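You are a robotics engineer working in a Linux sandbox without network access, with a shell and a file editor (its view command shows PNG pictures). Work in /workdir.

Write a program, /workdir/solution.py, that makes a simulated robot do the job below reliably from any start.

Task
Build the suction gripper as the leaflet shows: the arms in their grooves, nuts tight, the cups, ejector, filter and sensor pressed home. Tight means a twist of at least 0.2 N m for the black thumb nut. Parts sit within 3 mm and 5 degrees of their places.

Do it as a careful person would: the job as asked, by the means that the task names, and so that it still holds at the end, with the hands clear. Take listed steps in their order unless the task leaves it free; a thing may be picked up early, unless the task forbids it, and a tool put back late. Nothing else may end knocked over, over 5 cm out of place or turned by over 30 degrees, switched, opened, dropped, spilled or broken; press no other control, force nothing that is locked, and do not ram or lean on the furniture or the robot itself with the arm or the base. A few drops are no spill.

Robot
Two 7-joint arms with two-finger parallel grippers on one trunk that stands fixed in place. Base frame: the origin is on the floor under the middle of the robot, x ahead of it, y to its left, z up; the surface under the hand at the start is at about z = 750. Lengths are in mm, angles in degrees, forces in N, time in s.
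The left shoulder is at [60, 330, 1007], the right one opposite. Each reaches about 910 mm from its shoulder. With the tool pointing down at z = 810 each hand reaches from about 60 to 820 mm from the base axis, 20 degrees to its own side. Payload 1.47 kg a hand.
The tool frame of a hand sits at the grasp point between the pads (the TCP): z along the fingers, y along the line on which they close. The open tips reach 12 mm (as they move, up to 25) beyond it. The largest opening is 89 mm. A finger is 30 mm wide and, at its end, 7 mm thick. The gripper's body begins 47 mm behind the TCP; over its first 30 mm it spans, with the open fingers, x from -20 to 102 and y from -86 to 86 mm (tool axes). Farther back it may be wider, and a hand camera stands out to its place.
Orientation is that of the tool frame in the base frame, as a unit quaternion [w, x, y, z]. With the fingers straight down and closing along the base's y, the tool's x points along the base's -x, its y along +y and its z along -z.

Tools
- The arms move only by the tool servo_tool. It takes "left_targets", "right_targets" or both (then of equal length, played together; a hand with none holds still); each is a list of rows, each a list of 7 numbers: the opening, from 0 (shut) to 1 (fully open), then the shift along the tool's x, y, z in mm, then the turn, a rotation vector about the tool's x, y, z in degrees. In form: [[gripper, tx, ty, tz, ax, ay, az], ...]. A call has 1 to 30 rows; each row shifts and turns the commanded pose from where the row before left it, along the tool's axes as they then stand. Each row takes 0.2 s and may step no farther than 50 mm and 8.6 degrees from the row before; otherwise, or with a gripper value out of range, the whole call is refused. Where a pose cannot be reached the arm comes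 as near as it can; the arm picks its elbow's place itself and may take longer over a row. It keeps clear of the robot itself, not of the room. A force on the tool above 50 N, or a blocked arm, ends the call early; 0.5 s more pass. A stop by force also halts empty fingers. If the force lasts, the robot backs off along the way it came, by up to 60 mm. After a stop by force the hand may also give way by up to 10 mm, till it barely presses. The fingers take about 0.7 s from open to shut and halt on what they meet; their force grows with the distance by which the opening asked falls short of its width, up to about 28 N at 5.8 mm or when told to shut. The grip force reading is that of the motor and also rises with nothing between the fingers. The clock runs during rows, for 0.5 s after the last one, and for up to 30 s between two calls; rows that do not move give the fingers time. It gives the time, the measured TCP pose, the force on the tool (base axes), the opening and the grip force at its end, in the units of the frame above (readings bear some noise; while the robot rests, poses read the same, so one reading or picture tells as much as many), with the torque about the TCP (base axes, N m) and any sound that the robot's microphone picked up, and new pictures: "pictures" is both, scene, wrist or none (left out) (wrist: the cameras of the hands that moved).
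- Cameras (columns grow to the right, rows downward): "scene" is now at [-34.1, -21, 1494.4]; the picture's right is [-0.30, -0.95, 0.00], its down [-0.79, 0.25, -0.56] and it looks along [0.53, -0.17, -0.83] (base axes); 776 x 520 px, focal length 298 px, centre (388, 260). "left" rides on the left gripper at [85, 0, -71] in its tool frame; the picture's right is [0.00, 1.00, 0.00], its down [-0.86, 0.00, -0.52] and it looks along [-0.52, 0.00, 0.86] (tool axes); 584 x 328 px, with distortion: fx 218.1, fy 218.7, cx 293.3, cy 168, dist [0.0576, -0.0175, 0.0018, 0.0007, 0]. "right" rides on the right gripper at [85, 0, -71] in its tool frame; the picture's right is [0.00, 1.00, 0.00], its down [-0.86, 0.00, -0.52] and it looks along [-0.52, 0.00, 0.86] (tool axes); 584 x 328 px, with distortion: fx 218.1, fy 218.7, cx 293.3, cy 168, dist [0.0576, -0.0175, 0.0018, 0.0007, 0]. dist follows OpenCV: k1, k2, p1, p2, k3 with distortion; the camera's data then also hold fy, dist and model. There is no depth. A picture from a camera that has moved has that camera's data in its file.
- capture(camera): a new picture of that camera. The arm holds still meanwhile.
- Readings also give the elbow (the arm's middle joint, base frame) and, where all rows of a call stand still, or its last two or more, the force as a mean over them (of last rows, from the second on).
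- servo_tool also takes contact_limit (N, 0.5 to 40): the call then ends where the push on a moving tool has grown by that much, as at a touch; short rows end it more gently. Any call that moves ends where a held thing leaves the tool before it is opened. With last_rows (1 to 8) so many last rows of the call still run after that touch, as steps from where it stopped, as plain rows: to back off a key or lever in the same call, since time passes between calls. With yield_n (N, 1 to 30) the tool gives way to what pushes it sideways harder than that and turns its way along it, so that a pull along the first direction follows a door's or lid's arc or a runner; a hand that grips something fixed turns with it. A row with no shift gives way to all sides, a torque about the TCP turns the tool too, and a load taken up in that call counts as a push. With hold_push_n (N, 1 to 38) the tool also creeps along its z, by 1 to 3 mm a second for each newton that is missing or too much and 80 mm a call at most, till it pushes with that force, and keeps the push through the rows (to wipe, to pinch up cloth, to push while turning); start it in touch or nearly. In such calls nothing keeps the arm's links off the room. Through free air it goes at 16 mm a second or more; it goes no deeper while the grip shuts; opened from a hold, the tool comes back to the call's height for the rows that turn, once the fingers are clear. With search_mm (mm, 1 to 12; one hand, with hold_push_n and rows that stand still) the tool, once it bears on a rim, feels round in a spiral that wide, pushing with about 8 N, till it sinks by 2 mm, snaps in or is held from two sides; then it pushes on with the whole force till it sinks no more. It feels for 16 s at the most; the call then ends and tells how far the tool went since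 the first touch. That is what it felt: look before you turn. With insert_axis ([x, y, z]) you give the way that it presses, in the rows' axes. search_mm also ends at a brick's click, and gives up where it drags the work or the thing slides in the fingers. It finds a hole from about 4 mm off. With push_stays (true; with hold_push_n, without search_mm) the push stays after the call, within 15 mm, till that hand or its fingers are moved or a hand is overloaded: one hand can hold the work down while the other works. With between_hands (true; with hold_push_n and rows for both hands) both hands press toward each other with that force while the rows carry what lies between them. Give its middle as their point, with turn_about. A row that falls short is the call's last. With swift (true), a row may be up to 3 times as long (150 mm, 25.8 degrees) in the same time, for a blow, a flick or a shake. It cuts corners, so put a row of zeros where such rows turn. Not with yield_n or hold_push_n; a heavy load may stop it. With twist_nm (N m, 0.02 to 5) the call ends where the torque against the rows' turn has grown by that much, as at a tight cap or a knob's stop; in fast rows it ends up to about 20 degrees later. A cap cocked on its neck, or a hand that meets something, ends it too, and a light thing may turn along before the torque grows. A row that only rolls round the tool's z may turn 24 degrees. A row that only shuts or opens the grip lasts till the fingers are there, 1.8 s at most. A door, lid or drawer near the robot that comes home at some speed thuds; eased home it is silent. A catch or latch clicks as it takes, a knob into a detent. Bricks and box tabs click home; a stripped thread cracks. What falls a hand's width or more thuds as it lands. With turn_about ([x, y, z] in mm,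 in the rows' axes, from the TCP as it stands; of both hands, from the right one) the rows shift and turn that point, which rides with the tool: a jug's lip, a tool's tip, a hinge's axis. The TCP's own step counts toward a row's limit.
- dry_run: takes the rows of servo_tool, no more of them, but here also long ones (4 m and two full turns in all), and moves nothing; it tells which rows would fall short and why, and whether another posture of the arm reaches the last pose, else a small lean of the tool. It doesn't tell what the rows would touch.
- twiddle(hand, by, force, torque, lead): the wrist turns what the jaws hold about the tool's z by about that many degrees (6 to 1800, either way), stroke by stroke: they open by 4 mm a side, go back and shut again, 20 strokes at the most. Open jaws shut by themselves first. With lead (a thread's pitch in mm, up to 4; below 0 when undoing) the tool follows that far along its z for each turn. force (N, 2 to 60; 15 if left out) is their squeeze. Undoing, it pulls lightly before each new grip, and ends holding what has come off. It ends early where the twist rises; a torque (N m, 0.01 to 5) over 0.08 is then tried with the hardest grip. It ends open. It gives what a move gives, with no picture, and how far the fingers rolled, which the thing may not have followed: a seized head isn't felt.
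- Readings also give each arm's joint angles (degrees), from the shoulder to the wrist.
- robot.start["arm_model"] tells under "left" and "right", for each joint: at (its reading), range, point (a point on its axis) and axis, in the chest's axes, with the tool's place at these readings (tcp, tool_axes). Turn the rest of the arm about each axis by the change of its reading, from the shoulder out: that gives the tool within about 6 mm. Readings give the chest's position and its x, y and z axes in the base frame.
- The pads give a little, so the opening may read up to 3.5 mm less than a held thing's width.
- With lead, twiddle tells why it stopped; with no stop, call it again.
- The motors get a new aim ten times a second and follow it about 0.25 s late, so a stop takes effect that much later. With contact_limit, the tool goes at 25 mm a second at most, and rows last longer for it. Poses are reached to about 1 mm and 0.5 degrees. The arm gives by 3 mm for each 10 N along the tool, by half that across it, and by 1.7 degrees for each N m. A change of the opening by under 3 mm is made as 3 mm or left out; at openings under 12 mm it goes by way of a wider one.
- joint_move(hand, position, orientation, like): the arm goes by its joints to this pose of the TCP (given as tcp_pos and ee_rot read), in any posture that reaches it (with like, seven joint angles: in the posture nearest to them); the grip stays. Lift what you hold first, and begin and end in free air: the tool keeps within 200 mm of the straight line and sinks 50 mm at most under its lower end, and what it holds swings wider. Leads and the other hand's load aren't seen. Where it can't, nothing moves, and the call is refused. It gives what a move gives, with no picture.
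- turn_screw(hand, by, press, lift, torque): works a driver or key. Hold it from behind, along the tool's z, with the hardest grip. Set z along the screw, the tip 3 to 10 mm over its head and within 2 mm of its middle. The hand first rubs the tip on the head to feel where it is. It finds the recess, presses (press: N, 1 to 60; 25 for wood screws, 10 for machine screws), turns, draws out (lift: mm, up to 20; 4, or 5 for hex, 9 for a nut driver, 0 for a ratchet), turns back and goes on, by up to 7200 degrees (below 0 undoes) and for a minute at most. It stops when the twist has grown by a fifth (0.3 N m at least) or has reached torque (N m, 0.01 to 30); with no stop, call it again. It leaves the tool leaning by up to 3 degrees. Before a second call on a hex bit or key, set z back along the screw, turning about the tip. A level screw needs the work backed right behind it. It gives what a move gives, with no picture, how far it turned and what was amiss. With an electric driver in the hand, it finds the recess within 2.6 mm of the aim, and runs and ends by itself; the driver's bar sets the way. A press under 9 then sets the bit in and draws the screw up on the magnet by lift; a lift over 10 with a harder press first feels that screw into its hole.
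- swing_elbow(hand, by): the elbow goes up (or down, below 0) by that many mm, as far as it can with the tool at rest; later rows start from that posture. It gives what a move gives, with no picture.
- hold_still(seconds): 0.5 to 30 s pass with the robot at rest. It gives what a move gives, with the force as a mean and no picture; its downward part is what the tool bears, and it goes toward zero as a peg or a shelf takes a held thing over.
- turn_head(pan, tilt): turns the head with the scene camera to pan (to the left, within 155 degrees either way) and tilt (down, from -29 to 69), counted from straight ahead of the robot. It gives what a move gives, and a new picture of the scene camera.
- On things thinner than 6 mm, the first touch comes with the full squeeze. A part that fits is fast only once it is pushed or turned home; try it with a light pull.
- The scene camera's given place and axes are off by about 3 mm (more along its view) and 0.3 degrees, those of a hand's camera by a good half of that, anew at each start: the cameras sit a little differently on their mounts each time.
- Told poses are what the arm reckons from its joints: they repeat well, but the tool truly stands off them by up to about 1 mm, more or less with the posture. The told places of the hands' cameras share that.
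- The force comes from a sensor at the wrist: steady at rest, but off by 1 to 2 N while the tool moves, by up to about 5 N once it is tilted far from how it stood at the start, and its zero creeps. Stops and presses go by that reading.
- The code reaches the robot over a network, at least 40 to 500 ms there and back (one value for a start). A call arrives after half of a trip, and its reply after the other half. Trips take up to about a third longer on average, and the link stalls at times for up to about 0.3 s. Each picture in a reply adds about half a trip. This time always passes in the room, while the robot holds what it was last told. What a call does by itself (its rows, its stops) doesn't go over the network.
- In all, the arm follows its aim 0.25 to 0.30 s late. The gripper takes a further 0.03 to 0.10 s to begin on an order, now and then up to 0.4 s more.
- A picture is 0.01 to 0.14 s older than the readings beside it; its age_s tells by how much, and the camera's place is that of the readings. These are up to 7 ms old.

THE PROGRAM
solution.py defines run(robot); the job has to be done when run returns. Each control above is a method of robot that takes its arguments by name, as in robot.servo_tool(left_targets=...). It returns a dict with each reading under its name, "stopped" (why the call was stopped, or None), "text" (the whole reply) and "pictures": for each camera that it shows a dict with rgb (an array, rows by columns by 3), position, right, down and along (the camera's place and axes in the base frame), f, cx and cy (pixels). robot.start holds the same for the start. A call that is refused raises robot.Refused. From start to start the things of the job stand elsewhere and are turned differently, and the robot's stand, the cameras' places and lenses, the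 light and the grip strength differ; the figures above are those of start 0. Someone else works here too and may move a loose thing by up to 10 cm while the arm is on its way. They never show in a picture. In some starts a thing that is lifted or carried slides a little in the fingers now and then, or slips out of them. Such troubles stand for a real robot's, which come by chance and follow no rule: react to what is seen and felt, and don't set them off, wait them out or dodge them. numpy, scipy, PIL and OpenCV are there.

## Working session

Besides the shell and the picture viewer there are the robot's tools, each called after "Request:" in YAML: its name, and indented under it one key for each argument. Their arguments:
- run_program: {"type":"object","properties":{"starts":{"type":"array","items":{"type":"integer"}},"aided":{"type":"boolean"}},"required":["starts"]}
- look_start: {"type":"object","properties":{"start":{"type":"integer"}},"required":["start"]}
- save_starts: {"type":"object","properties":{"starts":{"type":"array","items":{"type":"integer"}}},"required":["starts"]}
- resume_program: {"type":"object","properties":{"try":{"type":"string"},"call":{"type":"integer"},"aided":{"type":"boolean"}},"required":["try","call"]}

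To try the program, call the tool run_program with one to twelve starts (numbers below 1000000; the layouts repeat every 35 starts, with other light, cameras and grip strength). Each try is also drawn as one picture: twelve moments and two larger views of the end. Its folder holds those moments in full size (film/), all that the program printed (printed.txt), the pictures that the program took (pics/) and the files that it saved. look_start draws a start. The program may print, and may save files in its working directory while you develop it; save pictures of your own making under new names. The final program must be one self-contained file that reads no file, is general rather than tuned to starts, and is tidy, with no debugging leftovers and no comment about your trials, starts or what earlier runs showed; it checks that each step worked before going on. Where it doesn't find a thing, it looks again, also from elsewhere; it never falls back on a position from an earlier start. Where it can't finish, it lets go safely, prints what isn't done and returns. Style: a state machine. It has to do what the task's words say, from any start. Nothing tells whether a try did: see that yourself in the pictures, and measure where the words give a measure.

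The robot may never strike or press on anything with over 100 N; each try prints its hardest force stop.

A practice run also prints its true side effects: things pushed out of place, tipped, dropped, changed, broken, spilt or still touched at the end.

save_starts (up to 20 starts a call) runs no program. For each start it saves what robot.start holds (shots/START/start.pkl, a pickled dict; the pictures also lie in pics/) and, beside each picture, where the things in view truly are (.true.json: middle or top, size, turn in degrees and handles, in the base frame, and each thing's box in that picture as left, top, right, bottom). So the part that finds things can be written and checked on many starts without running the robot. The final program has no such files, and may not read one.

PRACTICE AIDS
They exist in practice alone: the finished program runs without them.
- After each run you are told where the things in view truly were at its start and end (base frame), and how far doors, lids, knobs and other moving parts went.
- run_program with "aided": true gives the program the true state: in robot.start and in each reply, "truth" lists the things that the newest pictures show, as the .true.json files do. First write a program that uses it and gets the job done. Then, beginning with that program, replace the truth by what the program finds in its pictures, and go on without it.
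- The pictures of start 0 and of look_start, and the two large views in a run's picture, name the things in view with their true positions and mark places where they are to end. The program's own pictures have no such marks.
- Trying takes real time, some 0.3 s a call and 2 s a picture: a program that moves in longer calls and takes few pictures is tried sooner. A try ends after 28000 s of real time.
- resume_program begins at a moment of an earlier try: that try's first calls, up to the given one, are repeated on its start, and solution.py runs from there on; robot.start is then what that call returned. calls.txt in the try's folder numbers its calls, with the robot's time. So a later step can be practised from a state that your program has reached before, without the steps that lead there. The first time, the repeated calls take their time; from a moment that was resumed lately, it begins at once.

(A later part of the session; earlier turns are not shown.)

View /workdir/tmp/o.png

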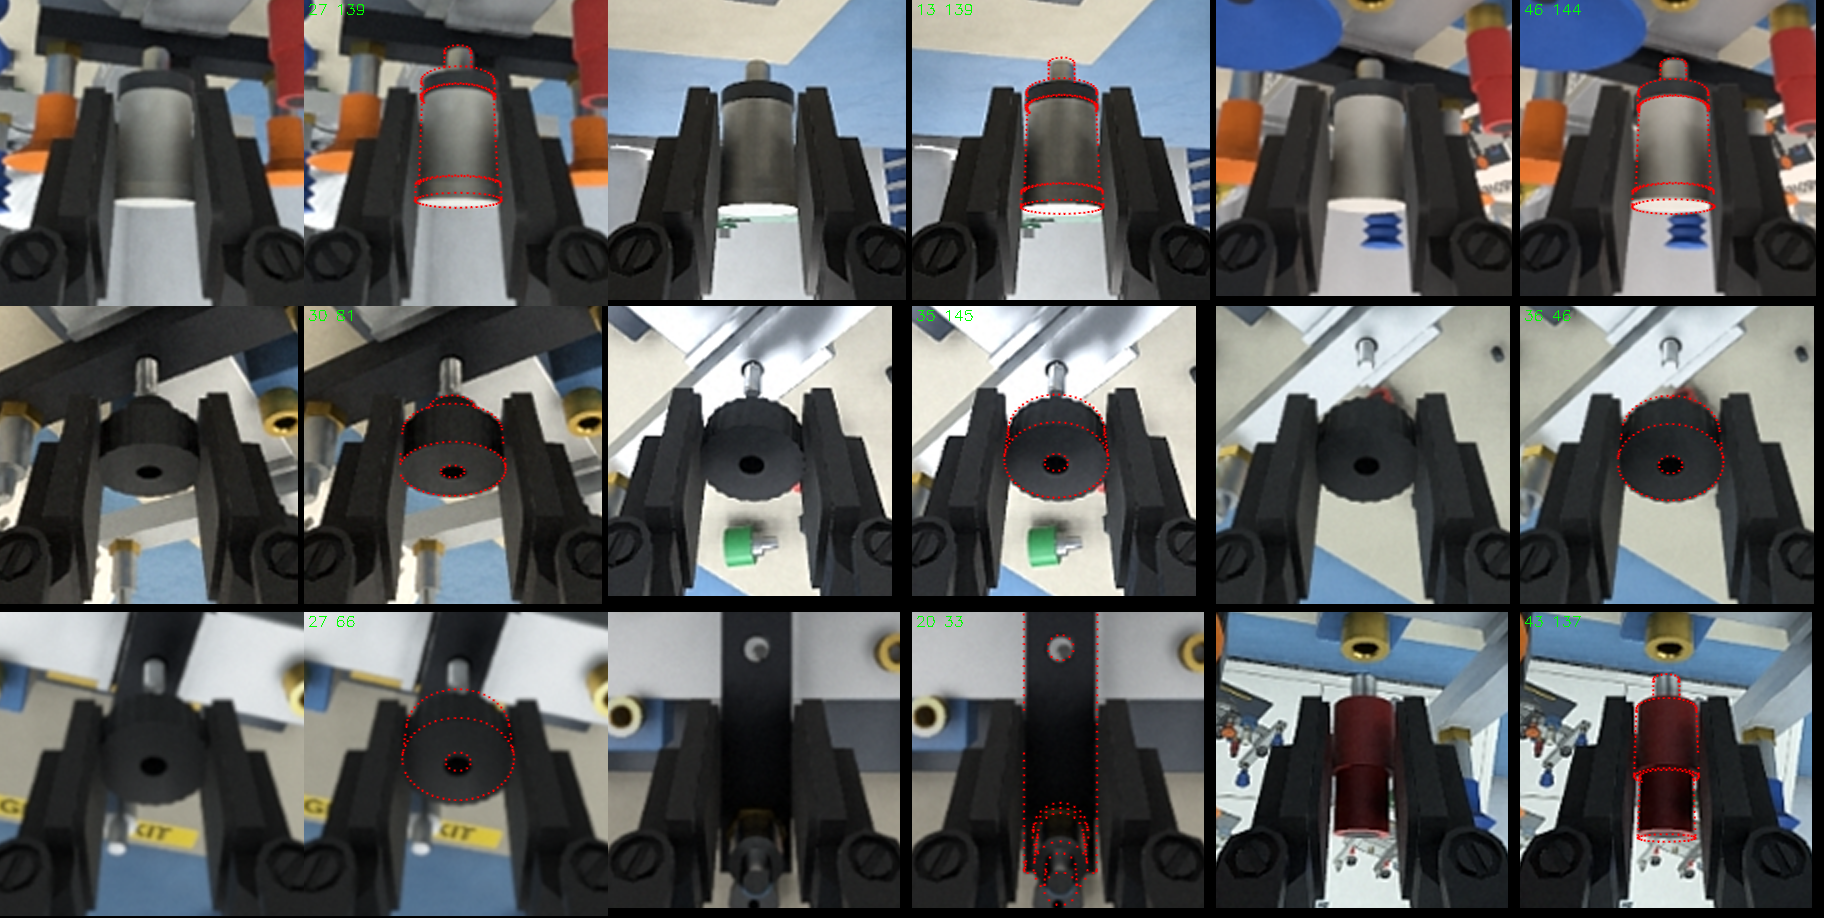

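```bash
cd /workdir; wc -l src/*; cat src/g_job.py
```

```text
   260 src/a_geom.py
   118 src/b_models.py
   202 src/c_hands.py
    20 src/colours.txt
   296 src/d_vision.py
   488 src/e_world.py
   101 src/exlib.py
    42 src/exlib2.py
   423 src/f_plan.py
   470 src/g_job.py
    36 src/vis.py
    80 src/z_debug.py
  2536 total

# ---------------------------------------------------------------- the job

class Job:
    """The state machine. Each state is a method that gives the next state."""
    FIRST_STATION = vec(490, 170, 1100), vec(580, 190, 750)
    STATIONS = np.array([((-290, 150, 290), (-220, 170, 0)), ((-90, 390, 280), (-50, 340, 0)),
                         ((120, 300, 290), (50, 250, 0)), ((90, 50, 300), (20, 50, 0))], float)
    MOST_TOURS, MOST_TRIES, MOST_MISHAPS = 10, 16, 40
    TWIST, PUSH = 0.3, 32

    def __init__(self, robot):
        self.link, self.world = Link(robot), World()
        self.hands = {side: Hand(self.link, side) for side in SHOULDER}
        self.pilot = Pilot(self.world, self.hands)
        self.random = np.random.default_rng(0)
        self.count = collections.Counter()
        self.hand = self.hands['left']
        self.slot = self.route = self.hold = self.stop = None
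        self.part = self.held = None        # the part in work and, while it is held, its pose in the tool's frame
        self.hint = None                    # where a part has gone missing
        self.failed = []                    # (side, tool pose) of holds that haven't worked

    def run(self):
        state = self.survey
        while state:
            try:
                state = state()
            except (Mishap, ArithmeticError, ValueError, IndexError) as mishap:
                print(f'{mishap}.')
                state = self.recover if self.may_try('mishaps', self.MOST_MISHAPS) else self.finish

    def may_try(self, what, most):
        self.count[what] += 1
        return self.count[what] <= most

    # ------------------------------------------------------------ looking

    def look(self):
        picture = self.link.call('capture', camera=self.hand.side)['pictures'][self.hand.side]
        view = View(self.hand, picture)
        if self.held:
            self.part.pose = view.tool @ self.held
        if self.world.board:
            view.balance(self.world.things())
        return view

    def look_from(self, eye, target):
        """A list of the view from eye toward target; it is empty if the hand in work can't get there."""
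        along = unit(target - eye)
        right, rolls = unit(across(Y, along)), np.arange(0, 360, 15)
        tools = Pose(np.stack([right, np.cross(along, right), along], -1) @ spin(2, rolls), eye) @ CAMERA_MOUNT.inverse()
        joints, costs = best_posture(self.hand.side, tools)
        clear = (Room(self.world, []).gaps(tools, FULL_OPENING, False, 20) > 20) & (angle(tools.axis, -Z) < 62)
        costs = np.where(clear, costs + 2 * np.sin(np.radians(rolls)) ** 2, np.inf)
        for best in np.argsort(costs)[:min(3, np.isfinite(costs).sum())]:
            with contextlib.suppress(NoWay):
                self.pilot.travel(self.hand, tools[best], joints[best])
                self.hand.set_opening(FULL_OPENING)
                return [self.look()]
        return []

    def look_around(self, point, out, up, bearings):
        """Views of a point from several sides, by the hand on its side."""
        self.hand = self.hands['left' if point[1] > 0 else 'right']
        back = bearing(SHOULDER[self.hand.side] - point)
        return [view for turned_by in bearings
                for view in self.look_from(point + up * Z + out * heading(back + turned_by), point)]

    def look_closely(self, slot):
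        """Two close views of a slot, about square to each other; the first is taken from here if that will do."""
        point = self.world.seat(slot)(slot.kind.solid.middle)
        eye = (self.hand.pose @ CAMERA_MOUNT).inverse()(point)
        if norm(eye) > 220 or angle(eye, Z) > 30:
            return self.look_around(point, 85, 145, (-45, 45)) or self.look_around(point, 85, 200, (0,))
        views = [self.look()]
        for turned_by in 90, -90, 60, -60:
            if len(views) < 2:
                views += self.look_from(point + 145 * Z + 85 * heading(bearing(views[0].camera.pos - point) + turned_by), point)
        return views

    def tour(self):
        """Views of the whole bench by both hands; each tour stands a little elsewhere than the one before."""
        views, stray = [], 40 * min(self.count['tours'] - 1, 1.5)
        for self.hand in sorted(self.hands.values(), key=lambda hand: hand is not self.hand):
            def visit(station, frame):
                eye, target = frame(station * self.pilot.outward(self.hand))
                shift = stray * self.random.normal(size=3) * (1, 1, 0.3)
                views.extend(self.look_from(eye + shift, target + across(shift, Z) * self.random.uniform(-1, 1.5)))

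            visit(np.array(self.FIRST_STATION), Pose())
            if self.world.board or self.world.find_board(views):
                for station in self.STATIONS:
                    visit(station, self.world.board)
        return views

    def see_held(self, view):
        """Corrects where the part sits in the fingers."""
        kind, tool = self.part.kind, view.tool
        squash = min(1.0, (view.width + 1) / (2 * kind.solid.high[1])) if kind.is_cup else 1.0
        shape = tool @ Pose(np.diag([1, squash, 1])) @ tool.inverse()
        by_its_bar = kind.is_arm and abs(self.held.rot[1, 0]) < 0.5
        askew = by_its_bar * (45 - (bearing(vec(-self.held.axis[2], self.held.axis[1])) + 45) % 90)
        rolls, spread = np.unique([0, askew, askew / 2]), vec(1.5, 0.3, 1.5, 1 + abs(askew) / 3, 3, 1)
        best = World.STILL_THERE, self.part.pose
        for guesses in (grid((0, -4, 4), [0], (0, -4, 4, 9), rolls, (0, -8, 8, -20, 20), [0]),
                        grid(np.arange(-18, 19, 6), [0], np.arange(-6, 19, 6), [askew], np.arange(-80, 81, 20), [0])):
            if best[0] < 1.2:
                pose, quality = self.world.trace(self.part, [view], tool @ Pose(pos=(TIP - 6) * Z), spread, guesses, shape)
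                best = (quality + 0.2, pose) if quality > best[0] else best
        self.part.pose, self.held = best[1], tool.inverse() @ best[1]

    def see_slot(self, slot, views):
        """Corrects where the body, or the board, and the slot's arm are."""
        if slot in self.world.sockets:
            self.world.follow_board(views)
        elif not self.world.follow_body(views):
            self.world.body_lost = True
            raise Mishap('the body is not where it was')
        if slot.carrier:
            self.world.follow_arm(slot.carrier, views)

    # ------------------------------------------------------------ moving

    def bias(self, side, tools):
        """The added cost of holds like those that have failed, and of those far from where the hand is."""
        def likeness_to(pose, shift, twist):
            turned_by = np.degrees(np.arccos(np.clip((np.einsum('nij,ij->n', tools.rot, pose.rot) - 1) / 2, -1, 1)))
            return np.exp(-(norm(tools.pos - pose.pos) / shift) ** 2 - (turned_by / twist) ** 2)

        cost = sum(6 * likeness_to(pose, 12, 25) for failed_side, pose in self.failed if failed_side == side)
        return cost + (2.5 - 2.5 * likeness_to(self.hand.pose, 400, 30) if side == self.hand.side else 3)

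    def come_over(self, hold):
        self.hold, self.hand = hold, self.hands[hold.side]
        self.pilot.travel(self.hand, hold.hover, hold.joints)
        self.hand.set_opening(hold.opening)

    def reach_down(self, hold):
        """Takes the open hand from over a hold down to it."""
        hand, out = self.hand, way_out(hold.tool)
        hand.go(hold.hover, hold.opening)
        for off, stride in (10, 5), (0, 1.5):
            if hand.move(hold.tool.shifted(off * out), stride=stride, contact_limit=4)['stopped']:
                left = dot(hand.pose.pos - hold.tool.pos, out)
                if left > 2.5:
                    raise Mishap(f'the fingers met something {left:.0f} mm short of the {self.part.kind.name}')
                hand.move(hand.aim.shifted(out))
                break

    def lower(self, by, force):
        """Lowers the hand gently; tells whether it met something."""
        return bool(self.hand.move(self.hand.aim.shifted(-by * Z), stride=1.5, contact_limit=force)['stopped'])

    def withdraw(self, opening=None):
        """Takes the hand up and away from what it has worked on."""
        hand = self.hand
        if opening is not None:
            hand.set_opening(opening)
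        for by, stride in (15, 3), (HOVER - 15, 5):
            if hand.move(hand.aim.shifted(by * way_out(hand.aim)), stride=stride, contact_limit=10)['stopped']:
                raise Mishap(f'the {hand.side} hand was held back')

    def check_held(self):
        if self.hand.width < 6:
            raise Mishap(f'the {self.part.kind.name} is not in the fingers')

    def height_over(self, seat):
        self.check_held()
        return (self.hand.pose @ self.held).pos[2] - seat.pos[2]

    def line_up(self, seat, height):
        """Moves the part from where it was just seen to stand square over a seat; tells how far off it was."""
        pose = self.part.pose
        if self.part.kind.is_arm:
            rot = seat.rot @ spin(2, 180 * (dot(seat.rot[:, 0], pose.rot[:, 0]) < 0)) @ pose.rot.T
        else:
            rot = turn_between(pose.axis, seat.axis)
        shift = seat.pos + height * Z - pose.pos
        if self.hand.move(self.hand.aim.turned(rot, pose.pos).shifted(shift), stride=5, contact_limit=5)['stopped']:
            self.check_held()
            raise Mishap(f'the {self.part.kind.name} met something over its place')
        return norm(across(shift, Z)) + norm(turn_of(rot)) / 4

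    def feel_in(self, force, width):
        """Feels round with the held part till it sinks."""
        hand = self.hand
        hand.servo([[0] * 7] * 3, hold_push_n=force, search_mm=width, insert_axis=(hand.pose.rot.T @ -Z).tolist())
        hand.aim = hand.pose

    def press(self, travel):
        """Pushes down harder by steps, yielding sideways, then eases off. Tells whether something snapped home,
        and whether the push got firm."""
        hand, snapped, firm = self.hand, False, False
        start, zero = hand.pose.pos, hand.force
        while not snapped and not firm and start[2] - hand.pose.pos[2] < travel:
            force = hand.force - zero
            step = hand.compliance @ (force - (max(force[2], 0) + 5) * Z) - Z - across(hand.pose.pos - start, Z) / 2
            reply = hand.move(hand.aim.shifted(step), stride=0.8)
            snapped, firm = 'snap' in reply['text'], (hand.force - zero)[2] > self.PUSH
            if reply['stopped']:
                firm = (hand.force - zero)[2] > self.PUSH - 7
                break
        for _ in range(3):
            if norm(hand.force - zero) > 2:
                snapped |= 'snap' in hand.move(hand.aim.shifted(hand.compliance @ (hand.force - zero)), stride=2)['text']
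        return snapped, firm

    def straighten(self, slot):
        """Turns a cup that the fingers hold on its nipple till it stands upright."""
        for _ in range(3):
            views = [self.look()]
            self.see_slot(slot, views)
            if not self.world.follow_part(slot, views) or self.world.astray(slot) or self.world.misfit(slot)[1] < 1.5:
                return
            pose = slot.part.pose
            upright = self.hand.aim.turned(turn_between(pose.axis, self.world.seat(slot).axis), pose.pos + 5 * Z)
            self.hand.move(upright, stride=1, contact_limit=8)

    def leave(self, pose, slot=None):
        """Notes that the part is no longer carried."""
        self.held, self.part.views = None, []
        self.world.put(self.part, pose, slot)

    # ------------------------------------------------------------ states

    def survey(self):
        """Finds the board, the body and the parts."""
        if not self.may_try('tours', self.MOST_TOURS):
            return self.finish
        views = self.tour()
        if not views or not self.world.map_bench(views):
            self.world.board = None
            return self.survey
        self.world.detect(views)
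        return self.choose

    def search(self):
        """Looks for what has gone missing: first near where it was, then all over."""
        world, slot, hint, self.hint = self.world, self.slot, self.hint, None
        if slot.tried and not slot.part and world.missing(slot.kind) and not world.body_lost:
            views = self.look_closely(slot)
            self.see_slot(slot, views)
            world.find_seated(slot, views)
            if slot.part:
                return self.choose
        if hint is not None:
            views = self.look_around(vec(*hint[:2], world.board.pos[2]), 105, 260, (-70, 70))
        elif self.may_try('tours', self.MOST_TOURS):
            views = self.tour()
        else:
            return self.finish
        if views:
            world.body_lost = not (world.follow_body(views) or hint is None and world.find_body(views)) and world.body_lost
            world.weed(views)
            for height in 10, 45, 80:
                world.detect(views, height)
        self.count['searches'] += hint is None
        return self.choose

    def choose(self):
        """Picks the next thing to do for the first slot that isn't done."""
        world = self.world
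        self.slot = slot = next((slot for slot in world.slots if not slot.done), None)
        if not slot:
            return self.inspect
        unseen = any(map(world.missing, KINDS)) and self.count['searches'] < 1
        if world.body_lost or not slot.part and (unseen or not world.loose(slot.kind)):
            return self.search
        if not self.may_try(slot, self.MOST_TRIES):
            return self.finish
        if slot.part:
            return self.verify if slot.kind.is_arm else self.fasten
        for self.part, goal in errands(world, slot):
            self.route = Route(world, self.part, goal, self.bias)
            self.hold = self.route.pick()
            if self.hold:
                self.count['approaches'] = 0
                return self.approach
        print(f'There is no way to take the {slot.kind.name} where it lies.')
        for part in world.loose(slot.kind):
            world.forget(part)
        return self.search

    def approach(self):
        """Goes over the part and looks at it from close by."""
        self.come_over(self.hold)
        view = self.look()
        if not self.world.refresh(self.part, view):
            print(f'The {self.part.kind.name} is not where it was.')
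            return self.miss_part(self.part.middle)
        hold = self.hold = self.route.pick()
        if not hold or not self.may_try('approaches', 4):
            return self.choose
        near = norm(hold.hover.pos - view.tool.pos) < 25 and norm(turn_of(view.tool.rot.T @ hold.tool.rot)) < 25
        return self.grasp if near and hold.side == self.hand.side else self.approach

    def miss_part(self, hint):
        self.world.forget(self.part)
        self.held, self.hint, self.count['searches'] = None, hint, 0
        return self.search

    def grasp(self):
        """Takes the part and lifts it."""
        hand, hold = self.hand, self.hold
        self.reach_down(hold)
        hand.set_opening(0)
        self.held = Pose(pos=(hand.pose.inverse() @ hold.tool).pos * (1, 0, 1)) @ hold.grip.inverse()
        self.count['troubles with this grip'] = 0
        self.check_held()
        self.world.put(self.part, self.part.pose)
        self.withdraw()
        self.check_held()
        return self.carry

    def carry(self):
        """Looks how the part sits in the fingers, and takes it over its next stop."""
        self.check_held()
        self.see_held(self.look())
        found = self.route.place(self.hand.side, self.held.inverse())
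        if not found:
            return self.lay_down
        self.stop, self.hold = found
        self.slot.tried |= self.stop.slot is self.slot
        clear = 27 + (self.stop.slot.entry if self.stop.slot else 0)
        self.pilot.travel(self.hand, self.hold.tool.shifted(clear * Z), self.hold.joints, self.part)
        self.check_held()
        return self.mount if self.stop.slot else self.set_down

    def set_down(self):
        """Leaves the part at a free spot."""
        self.see_held(self.look())
        self.line_up(self.stop.pose, 6)
        self.lower(6.5, 3)
        self.check_held()
        self.leave(self.stop.rest)
        self.withdraw(self.hold.opening)
        return self.choose

    def lay_down(self):
        """Leaves the part at a free spot just as it is held."""
        hand, spot = self.hand, self.route.free_spot()
        lowest = (hand.pose @ self.held)(self.part.kind.solid.skin(5))[:, 2].min()
        goal = hand.pose.shifted(across(spot - self.part.middle, Z) + (spot[2] + 60 - lowest) * Z)
        self.pilot.travel(hand, goal, hand.joints, self.part)
        return self.let_go

    def let_go(self):
        """Lowers the part on to whatever is under it and leaves it there."""
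        if self.hand.width > 6:
            self.lower(np.clip(self.hand.pose.pos[2] - TABLE_TOP, 0, 300), 3)
        then = self.miss_part(self.hand.pose.pos)
        self.withdraw(self.hold.opening)
        return then

    def mount(self):
        """Lines the part up over its slot and puts it in."""
        slot, kind = self.stop.slot, self.part.kind
        for number, height in enumerate((12, 4, 4, 4, 4)):
            view = self.look()
            self.see_slot(slot, [view])
            self.see_held(view)
            if self.line_up(self.world.seat(slot), slot.entry + height) < 1 and number > 1:
                break
        seat = self.world.seat(slot)
        self.lower(self.height_over(seat) - slot.slack + 1.5, 6 if kind.is_arm else 3)
        if not kind.is_cup and self.height_over(seat) > slot.slack + 3:
            self.feel_in(*((10, 5) if kind.is_arm else (8, 4)))
            if self.height_over(seat) > (slot.entry + slot.slack) / 2:
                raise Mishap(f'the {kind.name} did not go in')
        snapped = slot is self.slot and not kind.is_arm and kind is not NUT and self.press(slot.slack + 6)[0]
        self.leave(seat.shifted((not snapped) * slot.slack * Z), slot)
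        slot.fast = snapped
        if kind.is_cup and snapped:
            self.straighten(slot)
        self.withdraw(self.hold.opening)
        return self.verify if slot is self.slot else self.choose

    def verify(self):
        """Looks at the part in its slot."""
        slot, world, self.part = self.slot, self.world, self.slot.part
        views = self.look_closely(slot)
        self.see_slot(slot, views)
        if not world.follow_part(slot, views):
            print(f'The {slot.name} is not in its place.')
            return self.miss_part(world.seat(slot).pos)
        leeway = min(self.count[slot, 'checks'] / 3, 1)
        self.count[slot, 'checks'] += 1
        slot.done = (slot.fast or slot.kind.is_arm) and world.sits_well(slot, 2.3 + leeway / 2, 3 + 1.5 * leeway)
        if slot.done:
            print(f'The {slot.name} is in place.')
            self.failed = []
        elif world.astray(slot) or slot.kind.is_arm:
            world.put(slot.part, slot.part.pose)
        return self.choose

    def fasten(self):
        """Turns a nut tight, presses a fitting home with the fingertips, or a cup by a new grip on it."""
        slot, kind, self.part = self.slot, self.slot.kind, self.slot.part
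        grips = turning_grips() if kind is NUT else seating_grips(kind) if kind.is_cup else pressing_grips(kind)
        for _ in range(2):
            upright = self.world.seat(slot).shifted(self.world.misfit(slot)[0][2] * Z)
            hold = best_hold(grips.holds(Room(self.world, [self.part]), upright, 1, bias=self.bias))
            if not hold:
                raise Mishap(f'the {slot.name} is out of reach')
            self.come_over(hold)
            self.see_slot(slot, [self.look()])
        self.reach_down(hold)
        if kind is NUT:
            slot.fast = self.tighten()
        elif kind.is_cup:
            self.hand.set_opening(0)
            slot.fast = slot.fast and self.world.sits_well(slot, 2.3, 14) or any(self.press(slot.slack + 6))
            self.straighten(slot)
            self.hand.set_opening(hold.opening)
        else:
            self.lower(14, 3)
            slot.fast = any(self.press(slot.slack + 4))
        self.withdraw()
        return self.verify

    def tighten(self):
        hand = self.hand
        for _ in range(4):
            reply = self.link.call('twiddle', hand=hand.side, by=1800, lead=1, torque=self.TWIST)
            hand.aim, hand.opening = hand.pose, hand.width
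            if reply['stopped']:
                return 'torque' in reply['stopped']
        return False

    def inspect(self):
        """Looks over the whole gripper once more, and closely at what seems amiss."""
        world = self.world
        if self.may_try('inspections', 4):
            views = [view for y in (70, -70) for view in self.look_around(world.body(vec(0, y, 95)), 130, 170, (-60, 60))]
            world.follow_body(views)
            for self.slot in world.slots:
                chosen = world.best_views(views, self.slot.part.middle, 3)
                if chosen and not (world.follow_part(self.slot, chosen) and world.sits_well(self.slot, 3, 5)):
                    return self.verify
        return self.finish

    def recover(self):
        """Gets the hand clear after a mishap. A part that is still held gets a second try, and then a new grip."""
        hand = self.hand
        if self.hold:
            self.failed.append((self.hold.side, self.hold.tool))
        hand.aim = hand.pose
        if not self.held:
            self.withdraw(max(hand.opening, self.hold.opening if self.hold else 0))
            return self.choose if self.world.leaflet else self.survey
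        if hand.width < 6 or not self.may_try('troubles with this grip', 3):
            return self.let_go
        self.withdraw()
        return self.lay_down if self.world.body_lost or self.count['troubles with this grip'] > 1 else self.carry

    def finish(self):
        """Lets go of what is still held, takes the hands clear and tells what isn't done."""
        for step in [self.lay_down, self.let_go] if self.held else []:
            with contextlib.suppress(Mishap):
                step()
        for hand in self.hands.values():
            with contextlib.suppress(Mishap):
                self.pilot.park(hand)
        undone = [slot.name for slot in self.world.slots if not slot.done]
        print('Not done: ' + ', '.join(undone) + '.' if undone else 'The gripper is built.')


def run(robot):
    Job(robot).run()
```

```bash
cd /workdir; cat src/a_geom.py src/b_models.py
```

```text
"""Builds the suction gripper of the leaflet with two arms, from pictures and touch.

The hand cameras find the kit's board, the gripper body and the loose parts by comparing their pictures
with models of the things. A planner picks grasps, and sets a part down for a new grasp where it lies
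badly. A state machine (class Job) takes the leaflet's steps in order and checks each one.
Lengths are in mm, angles in degrees, forces in N.
"""
import collections
import contextlib
import functools
import itertools
from dataclasses import dataclass, field

import cv2
import numpy as np
from scipy.spatial.transform import Rotation

cv2.setNumThreads(1)

# ---------------------------------------------------------------- geometry

X, Y, Z = np.eye(3)


def vec(*values):
    return np.array(values, float)


def dot(a, b):
    return (np.asarray(a) * b).sum(-1)


def norm(v):
    return np.sqrt(dot(v, v))


def unit(v):
    return v / np.maximum(norm(v), 1e-9)[..., None]


def across(v, axis):
    """The part of v that is square to the unit vector axis."""
    return v - dot(v, axis)[..., None] * axis


def angle(a, b):
    return np.degrees(np.arccos(np.clip(dot(unit(a), unit(b)), -1, 1)))


def heading(degrees):
    a = np.radians(degrees)
    return np.stack([np.cos(a), np.sin(a), np.zeros_like(a)], -1)


def bearing(v):
    return np.degrees(np.arctan2(v[..., 1], v[..., 0]))


def transposed(matrix):
    return np.swapaxes(matrix, -1, -2)


def turn(rotvec):
    """Rotation matrices of rotation vectors."""
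    flat = Rotation.from_rotvec(np.radians(rotvec).reshape(-1, 3)).as_matrix()
    return flat.reshape(np.shape(rotvec)[:-1] + (3, 3))


def turn_of(matrix):
    return Rotation.from_matrix(matrix).as_rotvec(degrees=True)


def spin(axis, degrees):
    """Rotation matrices about the axis with this index."""
    c, s = np.cos(np.radians(degrees)), np.sin(np.radians(degrees))
    i, j = (axis + 1) % 3, (axis + 2) % 3
    matrix = np.zeros(np.shape(degrees) + (3, 3))
    matrix[..., axis, axis] = 1
    matrix[..., i, i], matrix[..., j, j], matrix[..., i, j], matrix[..., j, i] = c, c, -s, s
    return matrix


def turn_between(a, b):
    """The smallest rotation that takes direction a to direction b."""
    return turn(unit(np.cross(a, b + vec(1e-7, 2e-7, 0))) * angle(a, b)[..., None])


def grid(*lines):
    """All combinations of values from the lines, one in each row."""
    return np.stack(np.meshgrid(*lines, indexing='ij'), -1).reshape(-1, len(lines)).astype(float)


class Pose:
    """One placement or an array of them; pose @ pose chains, pose(points) carries points."""

    def __init__(self, rot=np.eye(3), pos=(0, 0, 0)):
        rot, pos = np.asarray(rot, float), np.asarray(pos, float)
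        shape = np.broadcast_shapes(rot.shape[:-2], pos.shape[:-1])
        self.rot, self.pos = np.broadcast_to(rot, shape + (3, 3)), np.broadcast_to(pos, shape + (3,))

    @staticmethod
    def stack(poses):
        return Pose(np.concatenate([p.rot.reshape(-1, 3, 3) for p in poses]),
                    np.concatenate([p.pos.reshape(-1, 3) for p in poses]))

    def __len__(self):
        return len(self.pos.reshape(-1, 3))

    def __getitem__(self, index):
        return Pose(self.rot[index], self.pos[index])

    def __matmul__(self, other):
        return Pose(self.rot @ other.rot, (self.rot @ other.pos[..., None])[..., 0] + self.pos)

    def __call__(self, points):
        points = np.asarray(points)
        return points @ transposed(self.rot) + (self.pos if points.ndim == 1 else self.pos[..., None, :])

    def inverse(self):
        back = np.linalg.inv(self.rot)
        return Pose(back, -(back @ self.pos[..., None])[..., 0])

    def shifted(self, by):
        return Pose(self.rot, self.pos + by)

    def turned(self, rot, about):
        return Pose(rot, about) @ self.shifted(-about)

    @property
    def axis(self):
        return self.rot[..., 2]


class Solid:
    """Boxes (x0, x1, y0, y1, z0, z1, material) and upright cones (x, y, z0, z1, r0, r1, material)."""

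    def __init__(self, boxes=(), cones=(), spacing=2.0):
        self.boxes = np.array(boxes, float).reshape(-1, 7)
        self.cones = np.array(cones, float).reshape(-1, 7)
        self.material = np.r_[self.boxes[:, 6], self.cones[:, 6]].astype(np.uint8)
        x, y, z0, z1, r0, r1 = self.cones[:, :6].T
        r = np.maximum(r0, r1)
        self.bounds = np.r_[self.boxes[:, :6], np.c_[x - r, x + r, y - r, y + r, z0, z1]].reshape(-1, 3, 2)
        self.corners = np.stack([self.bounds[:, (0, 1, 2), pick]
                                 for pick in itertools.product((0, 1), repeat=3)], 1)
        self.low, self.high = self.bounds[..., 0].min(0), self.bounds[..., 1].max(0)
        self.middle = (self.low + self.high) / 2
        self.spacing = spacing

    def hull(self, margin=0.0):
        """Corners of the box round the whole solid."""
        return grid(*zip(self.low - margin, self.high + margin))

    def _steps(self, length, spacing=None):
        count = max(1, int(length / (spacing or self.spacing) + 0.37))
        return (np.arange(count) + 0.5) / count

    def _sharp_edges(self):
        points, tangents = [], []
        for bounds in self.bounds[:len(self.boxes)]:
            for a, j, k in itertools.product(range(3), (0, 1), (0, 1)):
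                length = bounds[a, 1] - bounds[a, 0]
                if length >= 1:
                    line = np.tile(np.roll([0, bounds[a - 2, j], bounds[a - 1, k]], a), (len(self._steps(length)), 1))
                    line[:, a] = bounds[a, 0] + length * self._steps(length)
                    points.append(line)
                    tangents.append(np.tile(np.eye(3)[a], (len(line), 1)))
        for x, y, z0, z1, r0, r1, _ in self.cones:
            for z, r in ((z1, r1), (z0, r0))[:1 if z1 - z0 < 0.5 else 2]:
                out = heading(360 * self._steps(max(2 * np.pi * r, 12 * self.spacing)))
                points.append(vec(x, y, z) + r * out)
                tangents.append(np.cross(Z, out))
        flanks = [(*c[:6], s) for c in self.cones if c[3] - c[2] > 1 for s in self._steps(c[3] - c[2])]
        return np.vstack(points), np.vstack(tangents), np.array(flanks).reshape(-1, 7)

    def edges(self, eye):
        """Points and tangents of all edges, and of the cones' outlines as seen from eye."""
        points, tangents, flanks = self._sharp_edges
        x, y, z0, z1, r0, r1, share = flanks.T
        slope = (r1 - r0) / (z1 - z0)
        to_eye = np.c_[eye[0] - x, eye[1] - y]
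        cosine = (r0 + slope * (eye[2] - z0)) / np.maximum(norm(to_eye), 1e-6)
        half = np.degrees(np.arccos(np.clip(cosine, -1, 1)))
        points, tangents = [points], [tangents]
        for side in (-1, 1):
            out = heading(bearing(to_eye) + side * half)
            line = np.c_[x, y, z0 + share * (z1 - z0)] + out * (r0 + share * (r1 - r0))[:, None]
            points.append(line[abs(cosine) < 1])
            tangents.append(unit(Z + out * slope[:, None])[abs(cosine) < 1])
        return np.vstack(points), np.vstack(tangents)

    @functools.lru_cache(maxsize=200)
    def skin(self, spacing):
        """Points spread over all faces."""
        points = []
        for bounds in self.bounds[:len(self.boxes)]:
            lines = [np.linspace(low, high, int(np.ceil((high - low) / spacing)) + 1) for low, high in bounds]
            points += [grid(*[bounds[b] if b == a else lines[b] for b in range(3)]) for a in range(3)]
        for x, y, z0, z1, r0, r1, _ in self.cones:
            count = int(np.ceil(np.hypot(z1 - z0, r1 - r0) / spacing)) + 1
            rings = list(zip(np.linspace(z0, z1, count), np.linspace(r0, r1, count)))
            rings += [(z, r) for z, rim in ((z0, r0), (z1, r1)) for r in np.arange(0, rim, spacing)]
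            for z, r in rings:
                count = 4 * int(np.ceil(np.pi * r / 2 / spacing)) or 1
                points.append(vec(x, y, z) + r * heading(np.arange(count) * 360 / count))
        return np.vstack(points).astype(np.float32)

    def cast(self, pose, eye, rays, pieces=None):
        """How far along each ray from eye the solid at each pose is met (inf if never), and on which face.
        Each piece has three face numbers."""
        back = pose.inverse()
        start = np.moveaxis(back(eye).astype(np.float32)[..., None], -2, 0)
        step = np.moveaxis(back.rot.astype(np.float32) @ rays.T.astype(np.float32), -2, 0) + np.float32(1e-9)
        depth = np.full(step.shape[1:], np.inf, np.float32)
        faces = np.zeros(depth.shape, np.uint8)
        with np.errstate(all='ignore'):
            for i in range(len(self.material)) if pieces is None else pieces:
                if i < len(self.boxes):
                    reach, met, face = self._meet_box(self.bounds[i].tolist(), start, step)
                else:
                    reach, met, face = self._meet_cone(self.cones[i - len(self.boxes)].tolist(), start, step)
                met &= (reach > 0) & (reach < depth)
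                np.copyto(depth, reach, where=met)
                np.copyto(faces, face + np.uint8(3 * i), where=met)
        return depth, faces

    @staticmethod
    def _meet_box(bounds, start, step):
        ends = [((low - s) / d, (high - s) / d) for (low, high), s, d in zip(bounds, start, step)]
        entries = [np.minimum(*pair) for pair in ends]
        near = functools.reduce(np.maximum, entries)
        far = functools.reduce(np.minimum, [np.maximum(*pair) for pair in ends])
        return near, near <= far, (near > entries[0]) * np.uint8(1) + (near == entries[2])

    @staticmethod
    def _meet_cone(cone, start, step):
        x, y, z0, z1, r0, r1, _ = cone
        (ox, oy, oz), (dx, dy, dz) = (start[0] - x, start[1] - y, start[2]), step
        slope = (r1 - r0) / (z1 - z0)
        radius = r0 + slope * (oz - z0)
        flat, toward, off = dx * dx + dy * dy, ox * dx + oy * dy, ox * ox + oy * oy
        a, b = flat - slope * slope * dz * dz, toward - slope * radius * dz
        flank = (-b - np.sqrt(b * b - a * (off - radius * radius))) / a
        on_flank = abs(oz - (z0 + z1) / 2 + flank * dz) <= (z1 - z0) / 2
        above = (oz > (z0 + z1) / 2).astype(np.float32)
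        cap = (z0 + above * (z1 - z0) - oz) / dz
        on_cap = (cap * (cap * flat + 2 * toward) <= (r0 + above * (r1 - r0)) ** 2 - off) & ((oz > z1) | (oz < z0))
        return np.where(on_cap, cap, flank), on_cap | on_flank, on_cap


def lathe(profile, x=0.0, y=0.0):
    """Cones of a turned shape from rows (z0, z1, r0, r1, material)."""
    return [(x, y, *row) for row in profile]


def mirrored(boxes):
    """The boxes together with their mirror images across y = 0."""
    return list(boxes) + [(x0, x1, -y1, -y0, *rest) for x0, x1, y0, y1, *rest in boxes]


# ---------------------------------------------------------------- the things

(OTHER, TABLE, BOARD, SILVER, STEEL, BRASS, BLACK, PLATE, BLOCK, BLUE, ORANGE, RED, GREEN, WHITE, YELLOW,
 FINGER, PAPER, CLOTH, HOLE, GREY) = range(20)

# The board and the body have their origins under the body's middle, on the board's top.
TABLE_TOP, BOARD_THICKNESS = 750.0, 8.0
STUDS = (112.0, -112.0, 0.0)
PORTS = ((26.0, 56.0), (-26.0, 56.0), (0.0, -56.0))
SOCKETS = (-200.0, -262.0, -324.0)
PANEL = (-188.8, 129.0, -370.0, 370.0, -BOARD_THICKNESS, 0.0, BOARD)
RESTS = [(15 + side * half - 4, 15 + side * half + 4, y - 15, y + 15, 0, 8, GREY)
         for y, half in ((196, 54), (258, 35), (320, 54)) for side in (-1, 1)]
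BLOCKS = [(-100, -80, y - 10, y + 10, 0, 12, GREY) for y in SOCKETS]
KIT_BOARD = Solid(
    [PANEL, (-183, -164.7, -75, 75, 0, 0.2, YELLOW), *RESTS, *BLOCKS,
     *[(-94.6, -85.4, y - 4.6, y + 4.6, 12, 12.1, HOLE) for y in SOCKETS]],
    [(x, y, 0, 8, 2.9, 2.9, GREY) for x in (15, 80) for y in SOCKETS], spacing=4)
BODY = Solid(
    [(-65, 65, -90, 90, 0, 12, PLATE), (-60, -52, -40, 40, 12, 12.2, YELLOW),
     (-19.2, 19.2, -135, 135, 41, 67, SILVER),
     (19.2, 41.7, 41.3, 70.6, 43.5, 66.8, BLOCK), (-41.7, -19.2, 41.3, 70.6, 43.5, 66.8, BLOCK),
     *[(-19.2, 19.2, y + side - 2, y + side + 2, 67, 72, SILVER) for y in STUDS for side in (-14, 14)]],
    [(0, 0, 12, 32, 28, 28, SILVER), (0, 0, 32, 41, 38, 38, SILVER),
     *[(0, y, 67, 94, 2.8, 2.8, STEEL) for y in STUDS],
     *[(x, y, 66.8, 77.4, 7.9, 7.9, BRASS) for x, y in PORTS],
     *[(x, y, 77.4, 77.5, 4.2, 4.2, HOLE) for x, y in PORTS]], spacing=3)

# What stands round the board: the leaflet behind it, stacked cloth at its left, a heap of cloth at its right.
LEAFLET = Solid([(0, 6, -210, 210, 0, 308, PAPER)], spacing=6)
LEAFLET_LEAN = Pose(spin(1, 30.8))
SURROUNDINGS = Solid(
    [(-470, 420, -800, 800, -9, -8, TABLE), (-199, 173, 403, 700, -8, 34, CLOTH), (-158, -80, -620, -428, -8, 30, CLOTH)],
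    [cone for x, y, r in ((-58, -474, 77), (-8, -540, 85), (-80, -565, 70))
     for cone in lathe([(-8, 75, r, r, CLOTH), (75, 122, r, r - 30, CLOTH)], x, y)])


@dataclass(eq=False)
class Kind:
    """A kind of part. Its origin is the middle of its lower end, and z points up once it is mounted."""
    name: str
    count: int
    solid: Solid
    colour: int
    rests: tuple            # the tilts at which it can lie on a level surface
    tips: float             # how far above its lower end the fingertips should be to mount it
    lean: float             # a lean of the tool that starts to hinder mounting it
    reach: float = 0.0      # from an arm's middle to its nipples
    squashed: float = 0.0   # a cup's width in the grip

    @property
    def is_arm(self):
        return self.reach > 0

    @property
    def is_cup(self):
        return self.squashed > 0


def arm_kind(name, count, half, reach, colour):
    nipple = [(14, 18, 7.4, 7.4, BRASS), (18, 36, 6.1, 6.1, STEEL), (36, 45, 3.4, 3.4, STEEL)]
    cones = lathe(nipple, reach) + lathe(nipple, -reach) + lathe([(14, 14.1, 3.5, 3.5, HOLE)])
    return Kind(name, count, Solid([(-half, half, -10, 10, 0, 14, colour)], cones), colour, (0, 90), 6.5, 15, reach)


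def turned(*profile):
    return Solid(cones=lathe(profile), spacing=1.5)


STEM = (0, 10, 4, 4, STEEL)
LONG_ARM = arm_kind('long arm', 2, 90, 78, SILVER)
SHORT_ARM = arm_kind('short arm', 1, 62, 50, BLACK)
NUT = Kind('thumb nut', 3, turned((0, 8, 6.5, 6.5, BLACK), (8, 19, 13.3, 13.3, BLACK), (19, 19.1, 3, 3, HOLE)),
           BLACK, (0, 50, 90, 180), 7, 17)
BLUE_CUP = Kind('blue cup', 4, turned((0, 12, 7.6, 7.6, BLUE), (12, 16, 7.6, 13, BLUE), (16, 19.3, 13, 8, BLUE),
                                      (19.3, 23, 8, 13, BLUE), (23, 27, 13, 8, BLUE), (27, 32, 8, 15, BLUE)),
                BLUE, (0, 71, 83, 180), 13, 11, squashed=20)
ORANGE_CUP = Kind('orange cup', 2, turned((0, 12, 8, 8, ORANGE), (12, 18, 8, 9.2, ORANGE), (18, 25, 9.2, 18, ORANGE)),
                  ORANGE, (0, 68, 180), 12, 11, squashed=24)
EJECTOR = Kind('ejector', 1, turned(STEM, (10, 30, 9, 9, RED), (30, 46, 7.5, 7.5, RED)), RED, (0, 90, 180), 14, 20)
FILTER = Kind('filter', 1, turned(STEM, (10, 15, 10.6, 10.6, GREY), (15, 39, 10.2, 10.2, WHITE), (39, 43, 11, 11, WHITE)),
              WHITE, (0, 89, 180), 14, 20)
SENSOR = Kind('sensor', 1, turned(STEM, (10, 15.5, 7, 7, STEEL), (15.5, 34, 12, 12, GREEN)), GREEN, (0, 90, 180), 15, 20)
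FITTINGS = (EJECTOR, FILTER, SENSOR)
KINDS = (BLUE_CUP, ORANGE_CUP, EJECTOR, SENSOR, LONG_ARM, SHORT_ARM, NUT, FILTER)

# The gripper, in the tool's frame.
FULL_OPENING = 88.8
CAMERA_MOUNT = Pose(np.array([Y, (-0.8554, 0, -0.5180), (-0.5180, 0, 0.8554)]).T, (85, 0, -70.8))
PALM = Solid([(-28, 28, -53, 53, -75, -47, FINGER), (-38, 38, -53, 53, -150, -75, FINGER),
              (-60, -33, -16, 16, -121, -82, FINGER), (38, 110, -15, 15, -100, -67, FINGER),
              (-38, 38, -38, 38, -195, -150, FINGER)])


def fingertip(width):
    """How far the fingers reach beyond the TCP at this opening."""
    return np.sqrt(55 ** 2 - (width / 2 - 9) ** 2) - 29.8


def fingers(width):
    """The fingers as the hand's camera sees them."""
    y, tip = width / 2, fingertip(width) - 2.45
    return Solid(mirrored([(-14.4, 13.2, y, y + 1.05, tip - 38, tip + 0.7, FINGER),
                           (-16.7, 15.5, y + 1.05, y + 7.2, tip - 39, tip, FINGER),
                           (-8.9, 7.7, y + 7.2, y + 14, tip - 50, tip - 9.3, FINGER)]), spacing=1.5)


@functools.lru_cache(maxsize=None)
def jaws(width):
    """The room that the fingers and their links take up."""
    y, tip = width / 2, fingertip(width)
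    knuckle = vec(*[np.interp(width, (0, 22, 45, 89), line) for line in ((52, 62.5, 72.5, 87), (-38, -42, -50, -70))])
    corners = np.linspace(vec(y + 19, tip - 38), knuckle, 5)
    links = [(-9, 9, y, out, -75, z, FINGER) for out, z in zip(corners[1:, 0], corners[:-1, 1])]
    return Solid(mirrored([(-16, 16, y, y + 7.2, tip - 39, tip, FINGER),
                           (-9, 9, y + 7.2, y + 14, tip - 50, tip - 11, FINGER), *links]))
```

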